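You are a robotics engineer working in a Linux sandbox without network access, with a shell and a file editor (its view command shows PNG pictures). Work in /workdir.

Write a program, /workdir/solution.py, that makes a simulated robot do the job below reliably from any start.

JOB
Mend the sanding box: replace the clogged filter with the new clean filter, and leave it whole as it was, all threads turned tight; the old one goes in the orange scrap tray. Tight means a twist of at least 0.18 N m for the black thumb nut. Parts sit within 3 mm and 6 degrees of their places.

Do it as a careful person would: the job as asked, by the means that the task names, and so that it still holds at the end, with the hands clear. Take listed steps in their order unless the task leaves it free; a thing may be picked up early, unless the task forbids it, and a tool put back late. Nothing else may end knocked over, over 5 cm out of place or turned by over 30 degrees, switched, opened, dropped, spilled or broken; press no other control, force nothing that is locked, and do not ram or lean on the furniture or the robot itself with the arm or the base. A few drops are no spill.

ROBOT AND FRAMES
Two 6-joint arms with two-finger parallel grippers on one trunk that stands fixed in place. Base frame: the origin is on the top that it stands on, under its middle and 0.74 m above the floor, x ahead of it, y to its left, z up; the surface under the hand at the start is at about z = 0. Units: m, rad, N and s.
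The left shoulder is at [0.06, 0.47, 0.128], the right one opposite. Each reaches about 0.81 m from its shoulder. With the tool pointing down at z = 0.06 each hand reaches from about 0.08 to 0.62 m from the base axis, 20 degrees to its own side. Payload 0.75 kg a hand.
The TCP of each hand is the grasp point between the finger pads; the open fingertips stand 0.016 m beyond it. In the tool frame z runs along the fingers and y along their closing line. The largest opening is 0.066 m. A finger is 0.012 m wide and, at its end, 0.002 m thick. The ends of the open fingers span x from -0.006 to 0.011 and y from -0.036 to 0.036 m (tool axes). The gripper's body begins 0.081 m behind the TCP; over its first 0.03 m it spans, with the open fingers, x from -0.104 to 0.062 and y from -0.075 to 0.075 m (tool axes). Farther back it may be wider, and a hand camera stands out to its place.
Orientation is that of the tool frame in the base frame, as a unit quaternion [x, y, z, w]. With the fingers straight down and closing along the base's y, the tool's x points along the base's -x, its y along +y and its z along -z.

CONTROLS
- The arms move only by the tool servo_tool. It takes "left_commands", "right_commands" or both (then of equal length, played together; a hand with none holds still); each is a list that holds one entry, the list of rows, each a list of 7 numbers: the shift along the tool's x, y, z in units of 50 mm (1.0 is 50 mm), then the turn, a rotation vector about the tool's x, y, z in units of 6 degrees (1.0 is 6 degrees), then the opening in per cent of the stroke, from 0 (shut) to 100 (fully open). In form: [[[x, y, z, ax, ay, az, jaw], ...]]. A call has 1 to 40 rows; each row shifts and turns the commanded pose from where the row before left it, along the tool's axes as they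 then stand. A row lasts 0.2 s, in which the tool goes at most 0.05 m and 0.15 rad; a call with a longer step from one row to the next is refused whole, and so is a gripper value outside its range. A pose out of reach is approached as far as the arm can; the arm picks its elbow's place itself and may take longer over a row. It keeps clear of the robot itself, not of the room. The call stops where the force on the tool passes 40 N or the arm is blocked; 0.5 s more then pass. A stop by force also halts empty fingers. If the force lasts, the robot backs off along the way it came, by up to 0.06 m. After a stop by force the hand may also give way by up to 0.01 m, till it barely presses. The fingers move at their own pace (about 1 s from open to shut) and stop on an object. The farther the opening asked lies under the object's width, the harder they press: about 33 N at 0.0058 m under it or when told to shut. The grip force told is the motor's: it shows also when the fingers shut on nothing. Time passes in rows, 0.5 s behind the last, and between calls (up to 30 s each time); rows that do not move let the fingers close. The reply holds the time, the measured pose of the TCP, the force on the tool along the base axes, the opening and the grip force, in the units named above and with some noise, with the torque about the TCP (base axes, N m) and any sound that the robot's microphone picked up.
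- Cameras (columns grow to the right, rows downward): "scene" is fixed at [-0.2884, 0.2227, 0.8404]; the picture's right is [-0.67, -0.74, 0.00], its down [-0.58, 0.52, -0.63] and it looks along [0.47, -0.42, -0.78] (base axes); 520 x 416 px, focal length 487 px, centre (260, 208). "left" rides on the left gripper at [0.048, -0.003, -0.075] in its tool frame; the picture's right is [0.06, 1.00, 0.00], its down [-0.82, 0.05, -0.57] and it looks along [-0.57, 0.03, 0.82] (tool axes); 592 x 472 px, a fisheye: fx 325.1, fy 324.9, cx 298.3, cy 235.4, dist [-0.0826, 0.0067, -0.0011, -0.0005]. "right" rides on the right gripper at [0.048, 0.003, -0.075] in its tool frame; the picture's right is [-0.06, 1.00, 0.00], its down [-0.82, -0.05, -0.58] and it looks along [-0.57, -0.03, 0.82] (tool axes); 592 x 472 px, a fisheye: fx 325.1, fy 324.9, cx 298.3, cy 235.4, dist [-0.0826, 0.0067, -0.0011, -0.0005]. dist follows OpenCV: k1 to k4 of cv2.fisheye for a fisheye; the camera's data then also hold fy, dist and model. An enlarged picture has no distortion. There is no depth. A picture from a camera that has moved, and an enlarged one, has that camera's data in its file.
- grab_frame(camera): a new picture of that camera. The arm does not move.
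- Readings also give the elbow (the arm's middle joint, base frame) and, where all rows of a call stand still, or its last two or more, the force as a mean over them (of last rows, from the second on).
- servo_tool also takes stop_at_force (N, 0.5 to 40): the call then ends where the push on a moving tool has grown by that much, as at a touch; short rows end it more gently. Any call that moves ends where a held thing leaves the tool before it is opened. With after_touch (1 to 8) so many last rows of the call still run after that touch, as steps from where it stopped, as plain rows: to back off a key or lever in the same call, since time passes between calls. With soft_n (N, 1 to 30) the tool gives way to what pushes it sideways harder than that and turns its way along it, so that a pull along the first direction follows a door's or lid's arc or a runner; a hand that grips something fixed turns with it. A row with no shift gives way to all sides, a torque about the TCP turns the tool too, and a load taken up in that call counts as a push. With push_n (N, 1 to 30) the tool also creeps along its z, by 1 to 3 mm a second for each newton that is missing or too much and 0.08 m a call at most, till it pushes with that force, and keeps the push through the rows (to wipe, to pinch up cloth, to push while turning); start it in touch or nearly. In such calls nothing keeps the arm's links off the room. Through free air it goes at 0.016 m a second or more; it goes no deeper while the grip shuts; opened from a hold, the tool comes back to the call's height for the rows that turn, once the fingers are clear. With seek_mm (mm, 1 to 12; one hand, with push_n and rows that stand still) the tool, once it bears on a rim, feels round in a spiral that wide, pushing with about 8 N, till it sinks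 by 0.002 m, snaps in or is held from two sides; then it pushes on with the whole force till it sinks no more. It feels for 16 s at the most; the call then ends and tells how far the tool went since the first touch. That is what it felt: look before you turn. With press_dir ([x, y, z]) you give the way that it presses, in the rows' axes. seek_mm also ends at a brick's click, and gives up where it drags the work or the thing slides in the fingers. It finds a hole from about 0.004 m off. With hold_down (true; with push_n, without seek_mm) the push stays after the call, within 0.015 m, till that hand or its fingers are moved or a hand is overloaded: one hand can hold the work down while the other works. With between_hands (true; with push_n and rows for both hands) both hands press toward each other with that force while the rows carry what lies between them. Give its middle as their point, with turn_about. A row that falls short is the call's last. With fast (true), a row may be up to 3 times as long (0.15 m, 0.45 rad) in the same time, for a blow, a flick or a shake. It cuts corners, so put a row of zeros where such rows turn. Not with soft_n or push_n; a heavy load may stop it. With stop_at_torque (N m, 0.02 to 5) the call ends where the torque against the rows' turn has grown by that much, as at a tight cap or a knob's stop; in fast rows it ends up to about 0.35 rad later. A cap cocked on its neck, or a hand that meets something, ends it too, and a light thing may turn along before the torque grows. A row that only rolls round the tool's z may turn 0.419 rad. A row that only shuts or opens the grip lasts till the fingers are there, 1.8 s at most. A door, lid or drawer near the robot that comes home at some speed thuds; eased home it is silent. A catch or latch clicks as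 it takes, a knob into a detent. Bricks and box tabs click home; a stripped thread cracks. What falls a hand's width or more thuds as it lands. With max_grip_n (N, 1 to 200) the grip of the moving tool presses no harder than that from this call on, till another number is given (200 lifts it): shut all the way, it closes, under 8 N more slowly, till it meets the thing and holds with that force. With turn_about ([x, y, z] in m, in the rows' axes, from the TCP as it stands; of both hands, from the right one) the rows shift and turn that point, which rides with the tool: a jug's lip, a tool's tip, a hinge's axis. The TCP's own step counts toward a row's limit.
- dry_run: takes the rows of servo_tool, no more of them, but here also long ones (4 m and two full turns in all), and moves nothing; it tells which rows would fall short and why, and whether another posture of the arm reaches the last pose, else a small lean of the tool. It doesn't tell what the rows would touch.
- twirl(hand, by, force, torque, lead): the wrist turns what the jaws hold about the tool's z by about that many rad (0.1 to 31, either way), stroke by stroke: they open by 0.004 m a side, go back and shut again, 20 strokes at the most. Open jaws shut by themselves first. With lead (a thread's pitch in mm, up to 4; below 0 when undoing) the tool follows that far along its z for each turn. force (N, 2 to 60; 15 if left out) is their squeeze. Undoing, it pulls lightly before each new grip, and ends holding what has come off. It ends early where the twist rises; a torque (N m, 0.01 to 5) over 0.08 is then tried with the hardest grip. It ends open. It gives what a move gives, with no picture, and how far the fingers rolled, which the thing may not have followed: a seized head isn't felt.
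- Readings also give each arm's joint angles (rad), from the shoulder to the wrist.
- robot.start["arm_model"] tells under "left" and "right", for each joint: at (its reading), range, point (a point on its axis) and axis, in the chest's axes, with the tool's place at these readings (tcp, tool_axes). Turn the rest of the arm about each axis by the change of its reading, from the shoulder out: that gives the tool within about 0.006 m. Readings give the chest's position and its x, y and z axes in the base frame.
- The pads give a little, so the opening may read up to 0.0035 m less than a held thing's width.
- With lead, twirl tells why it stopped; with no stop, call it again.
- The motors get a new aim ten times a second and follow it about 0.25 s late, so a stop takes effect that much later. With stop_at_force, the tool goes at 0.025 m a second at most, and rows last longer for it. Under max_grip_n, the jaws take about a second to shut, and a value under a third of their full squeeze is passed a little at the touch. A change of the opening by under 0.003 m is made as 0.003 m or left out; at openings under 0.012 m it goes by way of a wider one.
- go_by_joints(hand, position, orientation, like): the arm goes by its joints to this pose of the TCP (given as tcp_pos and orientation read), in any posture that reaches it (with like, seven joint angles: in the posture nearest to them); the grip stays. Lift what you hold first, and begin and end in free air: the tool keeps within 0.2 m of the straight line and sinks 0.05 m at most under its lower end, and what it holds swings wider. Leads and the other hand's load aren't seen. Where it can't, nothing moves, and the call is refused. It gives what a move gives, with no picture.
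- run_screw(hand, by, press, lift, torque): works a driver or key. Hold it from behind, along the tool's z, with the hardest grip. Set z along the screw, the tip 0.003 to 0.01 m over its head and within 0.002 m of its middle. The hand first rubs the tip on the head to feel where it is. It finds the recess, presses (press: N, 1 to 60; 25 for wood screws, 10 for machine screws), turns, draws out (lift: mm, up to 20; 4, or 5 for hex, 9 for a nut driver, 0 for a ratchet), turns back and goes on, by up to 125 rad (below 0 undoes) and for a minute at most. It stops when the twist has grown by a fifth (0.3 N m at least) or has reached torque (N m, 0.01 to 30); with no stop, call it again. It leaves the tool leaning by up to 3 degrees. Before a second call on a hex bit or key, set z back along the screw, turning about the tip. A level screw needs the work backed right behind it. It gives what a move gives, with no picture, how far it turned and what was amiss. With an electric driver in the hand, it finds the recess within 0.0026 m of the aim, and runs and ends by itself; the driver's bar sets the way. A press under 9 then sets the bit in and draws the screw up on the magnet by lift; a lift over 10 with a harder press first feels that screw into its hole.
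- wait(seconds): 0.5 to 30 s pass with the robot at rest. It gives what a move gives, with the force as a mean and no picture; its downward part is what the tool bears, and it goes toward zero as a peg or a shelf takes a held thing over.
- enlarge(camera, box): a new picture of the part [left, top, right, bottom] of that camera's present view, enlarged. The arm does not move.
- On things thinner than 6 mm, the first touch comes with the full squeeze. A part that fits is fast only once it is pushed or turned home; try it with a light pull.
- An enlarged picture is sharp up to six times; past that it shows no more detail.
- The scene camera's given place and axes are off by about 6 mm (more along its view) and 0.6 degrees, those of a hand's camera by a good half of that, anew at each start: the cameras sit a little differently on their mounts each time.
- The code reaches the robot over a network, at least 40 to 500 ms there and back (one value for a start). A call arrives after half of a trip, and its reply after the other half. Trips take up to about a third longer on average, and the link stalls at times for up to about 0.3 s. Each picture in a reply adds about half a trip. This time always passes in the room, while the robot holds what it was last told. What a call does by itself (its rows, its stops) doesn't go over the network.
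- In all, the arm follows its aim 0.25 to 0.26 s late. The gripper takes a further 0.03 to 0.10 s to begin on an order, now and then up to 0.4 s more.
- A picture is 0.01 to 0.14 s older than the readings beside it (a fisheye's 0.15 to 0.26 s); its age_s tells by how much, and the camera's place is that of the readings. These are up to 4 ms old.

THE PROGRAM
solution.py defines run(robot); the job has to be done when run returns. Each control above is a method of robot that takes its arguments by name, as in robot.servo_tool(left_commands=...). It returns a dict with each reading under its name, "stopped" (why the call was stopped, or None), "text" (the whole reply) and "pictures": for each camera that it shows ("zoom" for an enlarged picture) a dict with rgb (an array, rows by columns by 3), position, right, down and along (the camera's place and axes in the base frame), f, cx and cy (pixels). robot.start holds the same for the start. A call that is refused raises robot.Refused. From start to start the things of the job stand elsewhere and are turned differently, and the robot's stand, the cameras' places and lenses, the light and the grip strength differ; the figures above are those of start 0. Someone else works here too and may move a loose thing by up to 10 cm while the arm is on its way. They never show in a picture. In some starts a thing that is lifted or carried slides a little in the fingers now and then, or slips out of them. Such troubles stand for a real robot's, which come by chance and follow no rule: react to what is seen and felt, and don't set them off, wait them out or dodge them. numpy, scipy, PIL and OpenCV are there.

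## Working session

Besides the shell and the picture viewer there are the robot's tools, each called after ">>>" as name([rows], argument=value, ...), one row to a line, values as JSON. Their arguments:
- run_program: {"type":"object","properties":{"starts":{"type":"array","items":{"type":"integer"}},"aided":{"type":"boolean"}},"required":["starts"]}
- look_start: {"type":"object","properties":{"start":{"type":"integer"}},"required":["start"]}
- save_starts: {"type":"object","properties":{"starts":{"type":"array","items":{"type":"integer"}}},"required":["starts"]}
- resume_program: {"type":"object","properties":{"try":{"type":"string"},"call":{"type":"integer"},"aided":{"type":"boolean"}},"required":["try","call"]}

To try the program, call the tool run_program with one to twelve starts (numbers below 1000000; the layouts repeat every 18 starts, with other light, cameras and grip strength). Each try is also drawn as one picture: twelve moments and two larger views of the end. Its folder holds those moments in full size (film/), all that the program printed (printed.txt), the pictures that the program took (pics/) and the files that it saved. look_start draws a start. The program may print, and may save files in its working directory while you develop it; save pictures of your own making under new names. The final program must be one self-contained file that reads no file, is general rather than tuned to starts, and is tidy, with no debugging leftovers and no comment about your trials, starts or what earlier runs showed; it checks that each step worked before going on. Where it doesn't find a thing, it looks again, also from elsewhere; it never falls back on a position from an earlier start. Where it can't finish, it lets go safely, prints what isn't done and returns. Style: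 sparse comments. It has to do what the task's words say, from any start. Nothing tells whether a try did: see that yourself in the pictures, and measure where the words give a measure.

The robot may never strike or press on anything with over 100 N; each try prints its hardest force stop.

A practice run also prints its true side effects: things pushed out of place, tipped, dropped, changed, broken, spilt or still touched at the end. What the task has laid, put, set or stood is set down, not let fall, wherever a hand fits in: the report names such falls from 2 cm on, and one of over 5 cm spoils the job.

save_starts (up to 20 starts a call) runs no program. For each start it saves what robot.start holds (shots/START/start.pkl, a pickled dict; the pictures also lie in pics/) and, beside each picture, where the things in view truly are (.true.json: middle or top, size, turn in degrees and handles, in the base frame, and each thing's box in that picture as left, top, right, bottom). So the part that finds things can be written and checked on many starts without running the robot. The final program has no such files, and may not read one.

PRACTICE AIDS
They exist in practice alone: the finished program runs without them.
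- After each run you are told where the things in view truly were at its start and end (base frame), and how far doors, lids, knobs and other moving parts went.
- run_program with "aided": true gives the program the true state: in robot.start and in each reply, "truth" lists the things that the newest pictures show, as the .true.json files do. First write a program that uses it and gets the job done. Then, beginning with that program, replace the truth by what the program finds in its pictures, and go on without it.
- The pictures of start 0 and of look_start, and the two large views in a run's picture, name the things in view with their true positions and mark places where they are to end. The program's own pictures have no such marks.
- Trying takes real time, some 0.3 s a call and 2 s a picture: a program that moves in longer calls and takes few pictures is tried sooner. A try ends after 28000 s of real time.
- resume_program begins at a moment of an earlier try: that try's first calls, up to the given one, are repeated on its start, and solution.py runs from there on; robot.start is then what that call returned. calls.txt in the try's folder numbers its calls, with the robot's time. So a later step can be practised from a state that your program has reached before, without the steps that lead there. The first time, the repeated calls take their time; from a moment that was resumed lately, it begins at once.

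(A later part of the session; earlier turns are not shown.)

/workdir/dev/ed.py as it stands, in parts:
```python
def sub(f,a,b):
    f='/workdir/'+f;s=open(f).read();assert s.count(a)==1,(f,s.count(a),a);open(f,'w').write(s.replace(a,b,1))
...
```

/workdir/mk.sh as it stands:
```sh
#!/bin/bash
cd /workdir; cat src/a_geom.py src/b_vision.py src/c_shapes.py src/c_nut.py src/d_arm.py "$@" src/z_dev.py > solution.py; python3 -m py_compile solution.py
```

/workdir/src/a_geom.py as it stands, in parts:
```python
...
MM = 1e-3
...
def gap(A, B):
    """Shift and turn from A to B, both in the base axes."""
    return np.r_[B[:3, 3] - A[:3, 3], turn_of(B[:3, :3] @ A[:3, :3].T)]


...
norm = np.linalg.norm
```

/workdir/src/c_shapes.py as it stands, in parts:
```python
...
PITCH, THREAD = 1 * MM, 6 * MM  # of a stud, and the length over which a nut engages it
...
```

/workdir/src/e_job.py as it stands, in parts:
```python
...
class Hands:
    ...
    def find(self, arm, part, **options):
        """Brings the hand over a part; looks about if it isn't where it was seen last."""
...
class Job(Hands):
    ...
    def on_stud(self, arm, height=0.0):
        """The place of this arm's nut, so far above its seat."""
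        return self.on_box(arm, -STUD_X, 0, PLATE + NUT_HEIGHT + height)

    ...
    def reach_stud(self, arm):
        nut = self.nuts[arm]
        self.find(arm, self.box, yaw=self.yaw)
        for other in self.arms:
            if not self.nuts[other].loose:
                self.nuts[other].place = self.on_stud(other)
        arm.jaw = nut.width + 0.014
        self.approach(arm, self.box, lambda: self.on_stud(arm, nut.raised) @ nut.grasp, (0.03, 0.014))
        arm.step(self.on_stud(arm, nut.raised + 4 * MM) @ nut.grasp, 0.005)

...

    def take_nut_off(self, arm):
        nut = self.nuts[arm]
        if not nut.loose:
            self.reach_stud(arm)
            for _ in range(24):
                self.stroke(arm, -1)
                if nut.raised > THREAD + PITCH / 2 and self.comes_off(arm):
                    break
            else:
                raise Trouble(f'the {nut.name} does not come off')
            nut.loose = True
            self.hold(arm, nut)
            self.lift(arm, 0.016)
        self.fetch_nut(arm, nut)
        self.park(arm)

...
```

```bash
cd /workdir; cat src/a_geom.py src/b_vision.py
```

```text
"""Replaces the filter of the sanding box.

Each hand camera is calibrated on its own fingers. Edge models of the parts, fitted to its pictures, give
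the tool's true pose, and the arm is then brought to its aim joint by joint, through the joints' friction.
"""
from contextlib import suppress
from itertools import combinations

import cv2
import numpy as np
from scipy.spatial.transform import Rotation

MM = 1e-3
DEG = np.pi / 180


class Trouble(Exception):
    """The job cannot go on."""


class Mishap(Trouble):
    """A step went wrong and may be tried again."""


class Lost(Trouble):
    """A hand does not find a part within its reach."""


# ---------------------------------------------------------------- poses

def pose(R=None, p=(0, 0, 0)):
    T = np.eye(4)
    if R is not None:
        T[:3, :3] = R
    T[:3, 3] = p
    return T


def squared(T):
    return pose(Rotation.from_matrix(T[:3, :3]).as_matrix(), T[:3, 3])


def shift(x=0.0, y=0.0, z=0.0):
    return pose(p=(x, y, z))


def inv(T):
    return pose(T[:3, :3].T, -T[:3, :3].T @ T[:3, 3])


def apply(T, P):
    return np.asarray(P) @ T[:3, :3].T + T[:3, 3]


def turn(v):
    return Rotation.from_rotvec(v).as_matrix()


def turn_of(R):
    return Rotation.from_matrix(R).as_rotvec()


def from_vector(v):
    return pose(turn(v[3:]), v[:3])


def to_vector(T):
    return np.r_[T[:3, 3], turn_of(T[:3, :3])]


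def gap(A, B):
    """Shift and turn from A to B, both in the base axes."""
    return np.r_[B[:3, 3] - A[:3, 3], turn_of(B[:3, :3] @ A[:3, :3].T)]


def moved(T, d):
    return pose(turn(d[3:]) @ T[:3, :3], T[:3, 3] + d[:3])


def level(p, yaw):
    return pose(turn([0, 0, yaw]), p)


def downward(p, yaw):
    """A tool pose with the fingers straight down and the camera looking along yaw."""
    return pose(turn([0, 0, yaw]) @ np.diag([-1.0, 1, -1]), p)


def yaw_of(T):
    return np.arctan2(T[1, 0] - T[0, 1], T[0, 0] + T[1, 1])


def heading(tool):
    return np.arctan2(-tool[1, 0], -tool[0, 0])


def tilt_of(T):
    return np.arccos(min(1.0, abs(T[2, 2])))


def wrap(a, period=2 * np.pi):
    return (a + period / 2) % period - period / 2


norm = np.linalg.norm


# ---------------------------------------------------------------- pictures and edge fitting

class View:
    def __init__(self, picture):
        self.rgb = picture['rgb']
        self.h, self.w = self.rgb.shape[:2]
        self.f = np.array([picture['f'], picture.get('fy', picture['f'])])
        self.c = np.array([picture['cx'], picture['cy']], float)
        self.dist = picture['dist'] if picture.get('model') == 'fisheye' else None
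        axes = np.array([picture['right'], picture['down'], picture['along']]).T
        self.camera = squared(pose(axes, picture['position']))
        self.smooth = cv2.GaussianBlur(self.rgb.astype(np.float32), (0, 0), 0.7)
        self.free = np.zeros((self.h, self.w), np.uint8)
        self.free[4:-4, 4:-4] = 1
        if self.dist is not None:
            rows, cols = np.ogrid[:self.h, :self.w]
            self.free[np.hypot(cols - self.c[0], rows - self.c[1]) > 305] = 0

    def bend(self, t):
        k, s = self.dist, t * t
        return 1 + s * (k[0] + s * (k[1] + s * (k[2] + s * k[3])))

    def project(self, P):
        if self.dist is None:
            return P[..., :2] / np.maximum(P[..., 2:], MM) * self.f + self.c
        r = np.hypot(P[..., 0], P[..., 1]) + 1e-9
        t = np.minimum(np.arctan2(r, P[..., 2]), 1.5)
        return P[..., :2] * (t * self.bend(t) / r)[..., None] * self.f + self.c

    def sample(self, uv, image=None):
        uv = uv.astype(np.float32)
        return cv2.remap(self.smooth if image is None else image, uv[..., 0], uv[..., 1], cv2.INTER_LINEAR,
                         borderMode=cv2.BORDER_REPLICATE)

    def shows(self, uv):
        ij = np.clip(uv, 0, [self.w - 1, self.h - 1]).astype(int)
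        return self.free[ij[..., 1], ij[..., 0]] > 0

    def rectified(self, plane, half, res):
        """A plane as a picture whose columns run along its x and rows along its y."""
        steps = np.arange(-round(half / res), round(half / res) + 1) * res
        X, Y = np.meshgrid(steps, steps)
        uv = self.project(apply(inv(self.camera) @ plane, np.stack([X, Y, 0 * X], -1)))
        return self.sample(uv), self.shows(uv)


class Shape:
    """Edge samples (place, direction, inner side, 1 if brighter inside, -1 if darker, 0 if unknown) and blocks."""

    def __init__(self, edges, blocks=()):
        self.edges = np.vstack(edges)
        self.blocks = np.array(blocks).reshape(-1, 2, 3)

    def __add__(self, other):
        return Shape([self.edges, other.edges], np.vstack([self.blocks, other.blocks]))

    def shifted(self, *by):
        edges = self.edges.copy()
        edges[:, :3] += by
        return Shape([edges], self.blocks + by)

    def unsigned(self):
        return Shape([np.c_[self.edges[:, :9], np.zeros(len(self.edges))]], self.blocks)


def line(a, b, inward, sign=0, step=3.0, trim=1.5):
    a, b = np.array(a, float), np.array(b, float)
    length = norm(b - a)
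    d = (b - a) / length
    along = np.linspace(trim, length - trim, max(2, round(length / step)))
    return np.array([[*((a + t * d) * MM), *d, *inward, sign] for t in along])


def rectangle(x, y, z, sign=0, step=3.0, trim=2.0):
    return np.vstack([line((-x, s * y, z), (x, s * y, z), (0, -s, 0), sign, step, trim) for s in (1, -1)]
                     + [line((s * x, -y, z), (s * x, y, z), (-s, 0, 0), sign, step, trim) for s in (1, -1)])


def circle(centre, radius, sign, count):
    a = (np.arange(count) + 0.5) * 2 * np.pi / count
    u = np.c_[np.cos(a), np.sin(a), 0 * a]
    return np.c_[(np.array(centre) + radius * u) * MM, -u[:, 1], u[:, 0], 0 * a, -u, np.full(count, sign)]


def block(x0, x1, y0, y1, z0, z1):
    return np.array([[x0, y0, z0], [x1, y1, z1]]) * MM


def clearance(P, blocks):
    return np.maximum(blocks[:, 0] - P[:, None], P[:, None] - blocks[:, 1]).max(2).min()


def hidden(P, eye, blocks, margin):
    if len(blocks) == 0:
        return np.zeros(len(P), bool)
    d = eye - P
    d = np.where(np.abs(d) < 1e-9, 1e-9, d)[:, None]
    a, b = (blocks[:, 0] - margin - P[:, None]) / d, (blocks[:, 1] + margin - P[:, None]) / d
    enter, leave = np.minimum(a, b).max(2), np.maximum(a, b).min(2)
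    return ((leave > np.maximum(enter, 0) + 0.004) & (enter < 1)).any(1)


def visible_edges(view, shape, T, others):
    """The samples in sight with the shape at T in the camera's frame, their pixels and their inward normals."""
    E = shape.edges
    P = apply(T, E[:, :3])
    uv = view.project(P)
    ok = view.shows(uv) & (P[:, 2] > 0.01) & ~hidden(E[:, :3], inv(T)[:3, 3], shape.blocks, -0.2 * MM)
    for other, U in others:
        ok &= ~hidden(apply(inv(U), P), inv(U)[:3, 3], other.blocks, 1.5 * MM)
    E, P, uv = E[ok], P[ok], uv[ok]
    t = view.project(P + E[:, 3:6] @ T[:3, :3].T * 1e-4) - uv
    n = np.c_[-t[:, 1], t[:, 0]] / (norm(t, axis=1)[:, None] + 1e-12)
    inner = view.project(P + E[:, 6:9] @ T[:3, :3].T * 1e-4) - uv
    return E, P, uv, n * np.where((n * inner).sum(1) < 0, -1, 1)[:, None]


def nearest_edges(view, uv, n, sign, reach):
    s = np.arange(-reach - 1, reach + 1.01, 0.5)
    across = uv[:, None] + n[:, None] * s[None, :, None]
    along = np.c_[-n[:, 1], n[:, 0]][:, None]
    profile = sum(view.sample(across + along * k) for k in (-1.2, 0, 1.2)) / 3
    g, s = profile[:, 2:] - profile[:, :-2], s[1:-1]
    m = np.where(sign[:, None] == 0, np.sqrt((g ** 2).mean(2)), np.maximum(g.mean(2) * sign[:, None], 0))
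    peak = (m[:, 1:-1] >= m[:, :-2]) & (m[:, 1:-1] > m[:, 2:])
    k = (peak * np.sqrt(m[:, 1:-1]) * np.exp(-0.5 * (s[1:-1] / reach) ** 2)).argmax(1) + 1
    i = np.arange(len(m))
    a, b, c, found = m[i, k - 1], m[i, k], m[i, k + 1], peak[i, k - 1]
    return s[k] + 0.25 * (a - c) / np.minimum(a - 2 * b + c, -1e-6) * found, b * found


class Fit:
    def __init__(self, T, share=0.0, count=0):
        self.T, self.share, self.count = T, share, count
        self.merit = share * share * count


def fit(view, shape, prior, sigma, reaches=(10, 8, 6, 4, 3, 2, 2), start=None, pivot=None, others=(), contrast=6.0):
    """Fits a shape's pose in the camera's frame; sigma is the prior's spread along and about the pivot's axes."""
    pivot = prior if pivot is None else pivot
    back, sigma = inv(pivot), np.asarray(sigma, float)
    T = prior if start is None else start
    for reach in reaches:
        E, P, uv, n = visible_edges(view, shape, T, others)
        if len(E) < 10:
            return Fit(T)
        off, strength = nearest_edges(view, uv, n, E[:, 9], reach)
        trust = strength ** 2 / (strength ** 2 + contrast ** 2)
        g = np.stack([((view.project(P + d * 1e-5) - uv) * n).sum(1) / 1e-5 for d in pivot[:3, :3].T], 1)
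        J = np.c_[g, np.cross(apply(back, P), g)]
        x, dx = to_vector(back @ T @ inv(prior) @ pivot), np.zeros(6)
        for width in (reach / 2, reach / 3, reach / 5):
            w = trust / (1 + ((off - J @ dx) / width) ** 2) ** 1.5 / max(1, reach / 2) ** 2
            dx = np.linalg.solve(J.T @ (J * w[:, None]) + np.diag(sigma ** -2), J.T @ (w * off) - x / sigma ** 2)
        T = pivot @ from_vector(dx) @ back @ T
    agree = trust * np.exp(-(off - J @ dx) ** 2)
    view.marks = (uv, agree)  #dev
    return Fit(squared(T), agree.mean(), len(E))


def candidates(view, shape, planes, radius, yaws, count=8, res=1.25 * MM):
    """Poses in the planes, within radius of their origins, at which the shape's top edges match the picture best."""
    E = shape.edges[(np.abs(shape.edges[:, 2]) < 4 * MM) & (np.abs(shape.edges[:, 5]) < 0.1)]
    half = round(norm(E[:, :2], axis=1).max() / res) + 1
    stencils = []
    for yaw in yaws:
        R = turn([0, 0, yaw])[:2, :2]
        ij, n = np.round(E[:, :2] @ R.T / res).astype(int) + half, E[:, 6:8] @ R.T
        doubled = np.c_[n[:, 0] ** 2 - n[:, 1] ** 2, 2 * n[:, 0] * n[:, 1]]
        stencil = np.zeros((2 * half + 1, 2 * half + 1, 4), np.float32)
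        np.add.at(stencil, (ij[:, 1], ij[:, 0]), np.c_[n * E[:, 9:], doubled * (E[:, 9:] == 0)])
        stencils.append(stencil)
    peaks = []
    for plane in planes:
        image, shown = view.rectified(plane, radius + half * res, res)
        gx, gy = (cv2.Sobel(image, cv2.CV_32F, *d) / 8 for d in ((1, 0), (0, 1)))
        lx, ly = gx.mean(2), gy.mean(2)
        size, power = np.hypot(lx, ly) + 5, (gx ** 2 + gy ** 2).mean(2) + 16
        field = np.dstack([lx / size, ly / size, (gx ** 2 - gy ** 2).mean(2) / power, 2 * (gx * gy).mean(2) / power])
        field = cv2.GaussianBlur((field * shown[..., None]).astype(np.float32), (0, 0), 1.0)
        for yaw, stencil in zip(yaws, stencils):
            score = cv2.matchTemplate(field, stencil, cv2.TM_CCORR)
            rows, cols = np.nonzero(score >= cv2.dilate(score, np.ones((7, 7), np.uint8)))
            for k in np.argsort(-score[rows, cols])[:4]:
                xy = (np.array([cols[k], rows[k]]) - score.shape[0] // 2) * res
                peaks.append((score[rows[k], cols[k]], plane, xy, yaw))
    best = []
    for _, plane, xy, yaw in sorted(peaks, key=lambda peak: -peak[0]):
        T = plane @ level((*xy, 0), yaw)
        if all(norm(T[:3, 3] - U[:3, 3]) > 6 * MM or abs(T[:3, 0] @ U[:3, 0]) < np.cos(8 * DEG) for U in best):
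            best.append(T)
            if len(best) == count:
                break
    return best


def search(view, shape, plane, radius, yaws, heights=(0.0,), lean=0.06, **options):
    sigma = [0.01, 0.01, 0.01 if len(heights) > 1 else 0.002, lean, lean, 0.1 if len(yaws) > 1 else 0.002]
    fits = [fit(view, shape, inv(view.camera) @ T, sigma, (8, 6, 6, 4, 4, 3, 2, 2), **options)
            for T in candidates(view, shape, [plane @ shift(z=z) for z in heights], radius, yaws)]
    return [f for f in fits if f.count > 0.4 * len(shape.edges)
            and abs((inv(plane) @ view.camera @ f.T)[2, 3]) < 18 * MM]


def search_leaning(view, shape, centre, radius, **options):
    """Like search, for a thing that has come to lean on something."""
    planes = []
    for tilt in np.arange(15, 76, 15) * DEG:
        depth = radius * np.sin(tilt) + 0.04 * np.cos(tilt)
        for yaw in np.arange(0, 360, 8) * DEG:
            plane = level(centre, yaw) @ pose(turn([0, tilt, 0]))
            eye = (inv(plane) @ view.camera)[:3, 3]
            planes += [plane @ shift(z=z) for z in np.arange(-depth, depth, 0.02) if eye[2] - z > 0.4 * norm(eye)]
    sigma = [0.015, 0.015, 0.015, 0.2, 0.2, 0.1]
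    fits = [fit(view, shape, inv(view.camera) @ T, sigma, (10, 8, 6, 6, 4, 4, 3, 2, 2), **options)
            for T in candidates(view, shape, planes, radius, (0, np.pi / 2), 30, 2.5 * MM)]
    return [f for f in fits if f.count > 0.4 * len(shape.edges) and abs((view.camera @ f.T)[2, 3] - centre[2]) < 0.065]


def best_of(fits):
    return max(fits, key=lambda f: f.merit, default=Fit(None))
```

```bash
cd /workdir; cat src/c_shapes.py src/c_nut.py; cat dev/sumr.sh
```

```text
# ---------------------------------------------------------------- the parts, in mm

BOX_HEIGHT = 74 * MM
POCKET = 21.5 * MM  # from the top of the box down to the frame of a seated filter
STUD_X, STUD_HEIGHT = 78 * MM, 17.5 * MM
NUT_HEIGHT = 15 * MM
PLATE = 3 * MM
MAT = 10 * MM
PITCH, THREAD = 1 * MM, 6 * MM  # of a stud, and the length over which a nut engages it


def grille_shape():
    """Origin: the middle of the plate's upper face."""
    edges = []
    slats = 12.25 * np.arange(-4, 5)
    for s in (1, -1):
        edges += [line((-64, y + 3 * s, 0), (64, y + 3 * s, 0), (0, -s, 0), 1, 6, 3) for y in slats]
        edges += [line((64 * s, y + 3, 0), (64 * s, y + 9.25, 0), (s, 0, 0), 1, 2) for y in slats[:-1]]
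        edges += [line((92 * s, -52, 0), (92 * s, 52, 0), (-s, 0, 0))]
        edges += [line((64 * s, 52 * t, 0), (92 * s, 52 * t, 0), (0, -t, 0), 0, 4) for t in (1, -1)]
        edges += [circle((78 * s, 0, 0), 3.7, 0, 12), line((20 * s, -3, 17.5), (20 * s, 3, 17.5), (-s, 0, 0), 0, 1),
                  line((-20, 3 * s, 17.5), (20, 3 * s, 17.5), (0, -s, 0), 0, 4)]
    blocks = [block(-64, 64, y - 3, y + 3, -3, 0) for y in slats]
    return Shape(edges, blocks + [block(64, 92, -52, 52, -3, 0), block(-92, -64, -52, 52, -3, 0),
                                  block(-20, 20, -3, 3, 0, 17.5)])


def nut_shape():
    """Origin: the middle of the upper face."""
    return Shape([circle((0, 0, 0), 13.6, 0, 48), circle((0, 0, 0), 3.3, -1, 24), circle((0, 0, -11.4), 13.7, -1, 48)],
                 [block(-a, a, -b, b, -11.4, 0) for a, b in ((13, 5), (5, 13), (10, 10))])


def filter_shape():
    """Origin: the middle of the frame's upper face."""
    edges = [rectangle(59, 34.9, 0, 1)]
    for s in (1, -1):
        edges += [line((-56, 32 * s, 0), (56, 32 * s, 0), (0, s, 0), 1),
                  line((-56, 4 * s, 0), (56, 4 * s, 0), (0, -s, 0), 1),
                  line((-15, 4 * s, 18), (15, 4 * s, 18), (0, -s, 0), 1)]
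        edges += [line((56.1 * s, 4 * t, 0), (56.1 * s, 32 * t, 0), (s, 0, 0), 1) for t in (1, -1)]
    return Shape(edges, [block(-59, 59, -35, 35, -20.5, 0), block(-16, 16, -4, 4, 0, 18)])


def stud_shape():
    """Origin: the middle of the tip."""
    return Shape([circle((0, 0, 0), 1.95, 1, 12)])


def box_shape():
    """Origin: the middle of the upper face."""
    walls = [block(60, 94, -56, 56, -74, -2), block(-94, -60, -56, 56, -74, -2),
             block(-94, 94, 36, 56, -74, -2), block(-94, 94, -56, -36, -74, -2)]
    body = Shape([rectangle(94, 56, 0), rectangle(62.5, 38.7, 0, -1, 4)], walls)
    return body + STUD.shifted(STUD_X, 0, STUD_HEIGHT) + STUD.shifted(-STUD_X, 0, STUD_HEIGHT)


def tray_shape():
    """Origin: the middle of the rim's upper face."""
    return Shape([rectangle(85, 60, 0, 0, 4, 12), rectangle(82, 57, 0, 0, 4, 10)])


def finger_shape(opening):
    """The outline that the hand's camera sees, in the tool's frame."""
    edges, y = [], opening / 2 / MM - 0.1
    for s in (1, -1):
        edges += [line((8.68, s * y, 16), (-1.13, s * y, 16), (0, s, 0), -1, 2, 2),
                  line((-1.13, s * y, 16), (-19.35, s * (y + 5.1), -34), (0, s, 0), -1, 1.8, 2),
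                  line((8.68, s * (y + 2.14), 16), (14.66, s * (y + 15.25), -14), (0, 0, -1), -1, 1.4)]
    return Shape(edges)


FINGER_HULLS = ([(8.7, 0, 16), (-1.1, 0, 16), (8.7, 2.1, 16), (-32, 8.6, -68), (19, 24, -34), (19, 5, -34)],
                [(21, 5, -30), (21, 45, -30), (-32, 8.6, -68), (-32, 60, -68), (21, 5, -68), (21, 70, -68)])
HAND = np.array([(x, s * y, 16 - up) for up in range(0, 97, 6) for x in np.linspace(-1 - 0.37 * up, 9 + 0.2 * up, 5)
                 for y in (22, 24 + 0.44 * up) for s in (1, -1)]
                + [(x, y, -81) for x in range(-104, 63, 11) for y in range(-75, 76, 15)] + [(55, 0, -65)]) * MM
KNOBS = np.array([block(-20, 20, -3, 3, 3, 21), block(-13, 13, 58, 86, -53, -27),
                  block(-13, 13, -86, -58, -53, -27)])  # the grille's tab and, on one side or the other, the hose port
BOX_BULK = np.array([block(-94, 94, -56, 56, -74, 3), block(-80, -76, -2, 2, 0, 18), block(76, 80, -2, 2, 0, 18), *KNOBS])
TRAY_BULK = np.array([block(-85, 85, y, y + 3, -25, 0) for y in (-60, 57)]
                     + [block(x, x + 3, -60, 60, -25, 0) for x in (-85, 82)])
STUD = stud_shape()
GRILLE, NUT, FILTER, BOX, TRAY = grille_shape(), nut_shape(), filter_shape(), box_shape(), tray_shape()



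# ---------------------------------------------------------------- a nut that may have fallen over

NUT_STEPS = ((13.6, -10, 0), (6.9, -15, -10))  # radius and extent along the axis of the disc and of the hub
DISC = shift(z=-5 * MM)  # the middle of the disc
ATTITUDES = [turn([0, 0, a]) @ turn([0, tilt * DEG, 0]) for tilt, n in ((0, 1), (35, 8), (90, 12), (155, 4), (180, 1))
             for a in np.arange(n) * 2 * np.pi / n]


def loose_nut_shape(eye):
    """The edges of a nut that show from a point in its own frame."""
    side = np.cross((0, 0, 1), eye + (1e-6, 0, 0))
    side /= norm(side)
    edges = [circle((0, 0, z), 3.1, -1, 16) for z in (0, -15) if abs(eye[2]) > 0.35 * norm(eye)]
    for r, *ends in NUT_STEPS:
        edges += [circle((0, 0, z), r, 0, round(3.5 * r)) for z in ends]
        edges += [line(*(s * r * side + (0, 0, z) for z in ends), -s * side, -1, 1.8, 1) for s in (1, -1)
                  if abs(eye[2]) < 0.8 * norm(eye)]
    E = np.vstack(edges)
    sight = E[:, None, :3] + (eye - E[:, None, :3]) / norm(eye) * np.arange(1, 30)[:, None] * MM
    radius, z = norm(sight[..., :2], axis=2) / MM, sight[..., 2] / MM
    covered = sum((radius < r - 0.15) & (low < z) & (z < high) for r, low, high in NUT_STEPS)
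    return Shape([E[~covered.any(1)]])


def disc_height(R):
    """How high the middle of a nut's disc is over the floor, in an attitude."""
    across = np.sqrt(max(0, 1 - R[2, 2] ** 2))
    return max(r * across - (z + 5) * R[2, 2] for r, *ends in NUT_STEPS for z in ends) * MM


def paleness(rgb):
    """Low for black and grey, high for what is bright or coloured."""
    return np.log(3 * rgb.max(-1) - 2 * rgb.min(-1) + 10)


def stands_out(view, shape, T, moves):
    """For each move in the picture, how much of the ground round a shape is paler than the shape."""
    hull = cv2.convexHull(view.project(apply(T, shape.edges[:, :3])).astype(np.float32))[:, 0]
    hull = np.vstack([hull, hull[:1]])
    way = np.r_[0, np.cumsum(norm(np.diff(hull, axis=0), axis=1))]
    rim = np.c_[tuple(np.interp(np.arange(24) / 24 * way[-1], way, u) for u in hull.T)]
    rings = rim.mean(0) + (rim - rim.mean(0)) * np.array([0.35, 0.6, 0.82, 1.15, 1.3])[:, None, None]
    pale = paleness(view.sample(rings.reshape(-1, 2) + moves[:, None])).reshape(-1, 5, 24)
    inner = np.percentile(pale[:, :3], 88, axis=(1, 2))
    ground = pale[:, 3:].reshape(-1, 2, 8, 3).max((1, 3))
    return np.clip((ground - inner[:, None] - 0.05) / 0.3, -0.3, 1).mean(1)


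def fit_loose_nut(view, middle, R):
    """Fits a nut in an attitude, with the middle of its disc near a point."""
    back = inv(view.camera)
    at = lambda middle: back @ pose(R, middle) @ inv(DISC)
    shape = loose_nut_shape(inv(at(middle))[:3, 3])
    _, _, uv, n = visible_edges(view, shape, at(middle), ())
    if len(uv) < 30:
        return Fit(at(middle))
    steps = np.arange(-12 * MM, 12 * MM, 0.006 * norm(apply(back, middle)))
    points = middle + np.array([(x, y, 0) for x in steps for y in steps])
    moves = view.project(apply(back, points)) - view.project(apply(back, middle))
    step = norm(view.sample(uv + 2 * n + moves[:, None]) - view.sample(uv - 2 * n + moves[:, None]), axis=2)
    middle = points[((step / (step + 12)).mean(1) * (1 + stands_out(view, shape, at(middle), moves))).argmax()]
    found = fit(view, shape, at(middle), [0.006, 0.006, 0.004, 0.04, 0.04, 0.3], (6, 4, 3, 2, 2),
                pivot=back @ shift(*middle), contrast=3.0)
    found.merit *= max(0.1, stands_out(view, shape, found.T, np.zeros((1, 2)))[0])
    return found


def nut_spots(view, centre, radius, floors, count, res=1.25 * MM):
    """Points at which the picture shows a dark or a round spot of about a nut's size."""
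    image, shown = view.rectified(shift(*centre), radius + 0.025, res)
    closed = lambda image, kernel: cv2.morphologyEx(image, cv2.MORPH_CLOSE, kernel.astype(np.uint8))
    fine = closed(np.where(shown, paleness(image), 5), np.ones((6, 6)))
    lines = np.ones((1, 45)), np.ones((45, 1)), np.eye(33), np.eye(33)[::-1]
    depth = cv2.GaussianBlur(np.min([closed(fine, k) for k in lines], 0) - fine, (0, 0), 5)
    rows, cols = np.nonzero((depth >= cv2.dilate(depth, np.ones((11, 11), np.uint8))) & (depth > 0.03))
    order = np.argsort(-depth[rows, cols])[:2 * count]
    dark = centre + np.c_[cols - len(depth) // 2, rows - len(depth) // 2, 0 * rows][order] * res
    planes = [shift(*centre[:2], floor + NUT_HEIGHT) for floor in floors]
    return [*dark, *((T @ DISC)[:3, 3] for T in candidates(view, NUT, planes, radius, [0], count))]


def search_nut(view, spots, floors, attitudes=ATTITUDES):
    """Fits of a nut that lies on one of the floors, in line with one of the spots."""
    eye = view.camera[:3, 3]
    return [fit_loose_nut(view, eye + (spot - eye) * (eye[2] - floor - disc_height(R)) / (eye[2] - spot[2]), R)
            for spot in spots for floor in floors if eye[2] > floor + 0.05 for R in attitudes]
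#!/bin/bash
# summary of a batch: sumr.sh 014
cd /workdir/runs
for d in $1_start*; do echo "== $d $(tail -1 $d/notes.txt | cut -d' ' -f1,2) lowered: $(grep -c lowered $d/notes.txt)"; awk '/=====/{s=$0; sub(/.*===== /,"",s)} /MISHAP|GIVE|CRASH/{print "   ["s"] "$0}' $d/notes.txt | cut -c1-150; done
```

```bash
cd /workdir; grep -h "MISHAP" runs/01[3-6]*/notes.txt | sed 's/^[0-9]* [0-9]* //' | sort | uniq -c | sort -rn; cat dev/ed.py; cat dev/mock.py | head -80
```

```text
     15 MISHAP lost sight of the left nut
     14 MISHAP the right nut slipped out of the fingers
     13 MISHAP the left nut slipped out of the fingers
     13 MISHAP lost sight of the box
     11 MISHAP the left hand was stopped
     10 MISHAP the grille slipped out of the fingers
      7 MISHAP the right hand was stopped
      5 MISHAP the right nut does not go on its stud
      5 MISHAP something lies under the clogged filter
      4 MISHAP the left hand falls short of its aim
      4 MISHAP the clean filter slipped out of the fingers
      3 MISHAP the grille does not go into its place
      3 MISHAP the clogged filter slipped out of the fingers
      2 MISHAP lost sight of the grille
      1 MISHAP the left hand presses against something
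      1 MISHAP nothing bears the clean filter
      1 MISHAP lost sight of the right nut
def sub(f,a,b):
    f='/workdir/'+f;s=open(f).read();assert s.count(a)==1,(f,s.count(a),a);open(f,'w').write(s.replace(a,b,1))
def between(f,a,b,new):
    f='/workdir/'+f;s=open(f).read();i=s.index(a);j=s.index(b,i+1) if b else len(s);open(f,'w').write(s[:i]+new+s[j:])
# kinematic stand-in that only exercises the code paths
import os,pickle,json,sys,numpy as np,cv2
os.makedirs('/tmp/mock',exist_ok=True);os.chdir('/tmp/mock');os.system('rm -f *.txt')
G={};exec(open('/workdir/solution.py').read(),G);globals().update({k:v for k,v in G.items() if not k.startswith('__')})
S=pickle.load(open(f'/workdir/shots/{sys.argv[1] if len(sys.argv)>1 else 1}/start.pkl','rb'))
class Bot:
    class Refused(Exception):pass
    def __init__(s):
        s.start=S;s.r={k:v for k,v in S.items() if k!='pictures'};s.K={n:Arm(s,n) for n in ('left','right')};s.r['text']='';s.r['stopped']=None;s.turn={'left':0,'right':0}
    def servo_tool(s,**k):
        s.r['stopped']=None
        for n,a in s.K.items():
            if n+'_commands' not in k:continue
            rows=k[n+'_commands'][0];assert 1<=len(rows)<=40
            T=a.read;q=a.q
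            for r in rows:
                r=np.array(r);assert norm(r[:3])<=1.0001 and (norm(r[3:6])*6*DEG<=.15 or (not r[:5].any() and abs(r[5])*6*DEG<=.419)),r
                T=T@pose(turn(r[3:6]*6*DEG),r[:3]*.05);q=a.solve(T,q)
                if r[6]==0 and not r[:2].any(): s.turn[n]+=r[5]*6*DEG
            if not (np.all(q>a.limits[:,0]-.02) and np.all(q<a.limits[:,1]+.02)): print('LIMIT',n,q,T[:3,3])
            s.r[n+'_tcp_pos']=T[:3,3];s.r[n+'_orientation']=Rotation.from_matrix(T[:3,:3]).as_quat();s.r[n+'_joint angles']=np.insert(q,2,0)
            s.r[n+'_opening']=r[6]*.00066 if r[6]>0 else (s.r[n+'_opening'] if s.r[n+'_opening']<.027 and s.was[n]==0 else .0265 if s.r[n+'_opening']>.03 else .006)
            s.r[n+'_wrist_force']=[0,0,9*(T[2,3]<FLOOR[0])];s.was[n]=r[6];s.r[n+'_moment']=[0,0,.4]
            if 'stop_at_torque' in k and s.turn[n]>-12:s.r['stopped']='torque';s.r[n+'_moment']=[0,0,.3]
            a.take(s.r);s.r['clock']+=len(rows)*.2+.7
        return dict(s.r)
    was={'left':1,'right':1}
    def twirl(s,**k):return dict(s.r)
    def wait(s,**k):return dict(s.r)
    def grab_frame(s,camera):
        p=dict(S['pictures'][camera])
        if camera!='scene':
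            C=s.K[camera].read@s.K[camera].given_mount;p.update(position=C[:3,3],right=C[:3,0],down=C[:3,1],along=C[:3,2])
        return dict(pictures={camera:p})
fit0,cand0=G['fit'],G['candidates']
def fit(view,shape,prior,*a,**k):
    if view.dist is None:return fit0(view,shape,prior,*a,**k)
    fit0(view,shape,prior,*a,**k);return Fit(prior,.9,200)
def cand(view,shape,planes,*a,**k):
    c=cand0(view,shape,planes,*a,**k);return c if view.dist is None else [planes[len(planes)//2]]
or0=G['is_orange'];G['is_orange']=lambda *a:(or0(*a),True)[1]
G['FRICTION']*=0;G['fit']=fit;G['candidates']=cand
low0=Hands.lower;FLOOR=[-1]
def low(s,arm,place,*a,**k):
    FLOOR[0]=(place@inv(arm.held))[2,3];r=low0(s,arm,place,*a,**k);FLOOR[0]=-1;return r
Hands.lower=low
G['run'](Bot())
os.system('grep -A30 CRASH notes.txt; grep -e MISHAP -e ===== notes.txt; tail -1 notes.txt')
```

```bash
cd /workdir; cp -r src src_016; python3 - <<'E'
exec(open('dev/ed.py').read())
sub('src/e_job.py','''        nut = self.nuts[arm]
        if nut.fallen and not nut.loose:
            self.find(arm, self.box)
            self.find(arm, nut)
            off = gap(self.on_stud(arm), nut.place)
            nut.loose = nut.upset = norm(off[:2]) > 8 * MM or off[2] > THREAD + 5 * MM
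        if nut.loose:
            seat''','''        nut = self.nuts[arm]
        if self.is_loose(arm, nut):
            seat''')
sub('src/e_job.py','''    def take_nut_off(self, arm):
        nut = self.nuts[arm]
        if not nut.loose:
''','''    def is_loose(self, arm, nut):
        """Whether a nut is off its stud; one that was missed there is looked for."""
        if nut.fallen and not nut.loose:
            self.find(arm, self.box)
            with suppress(Lost):
                self.find(arm, nut)
            off = gap(self.on_stud(arm), nut.place)
            nut.loose = nut.upset = norm(off[:2]) > 8 * MM or off[2] > THREAD + 5 * MM
        return nut.loose

    def take_nut_off(self, arm):
        nut = self.nuts[arm]
        if not self.is_loose(arm, nut):
''')
E
./mk.sh src/e_job.py && time python3 dev/mock.py | tail -5
```

```text
341 442 ===== fitting the grille
391 499 ===== fitting and tightening the left nut
484 644 ===== fitting and tightening the right nut
570 779 r twist 0.4 []
The sanding box is mended.
real	0m42.801s
user	0m41.171s
sys	0m0.462s
```

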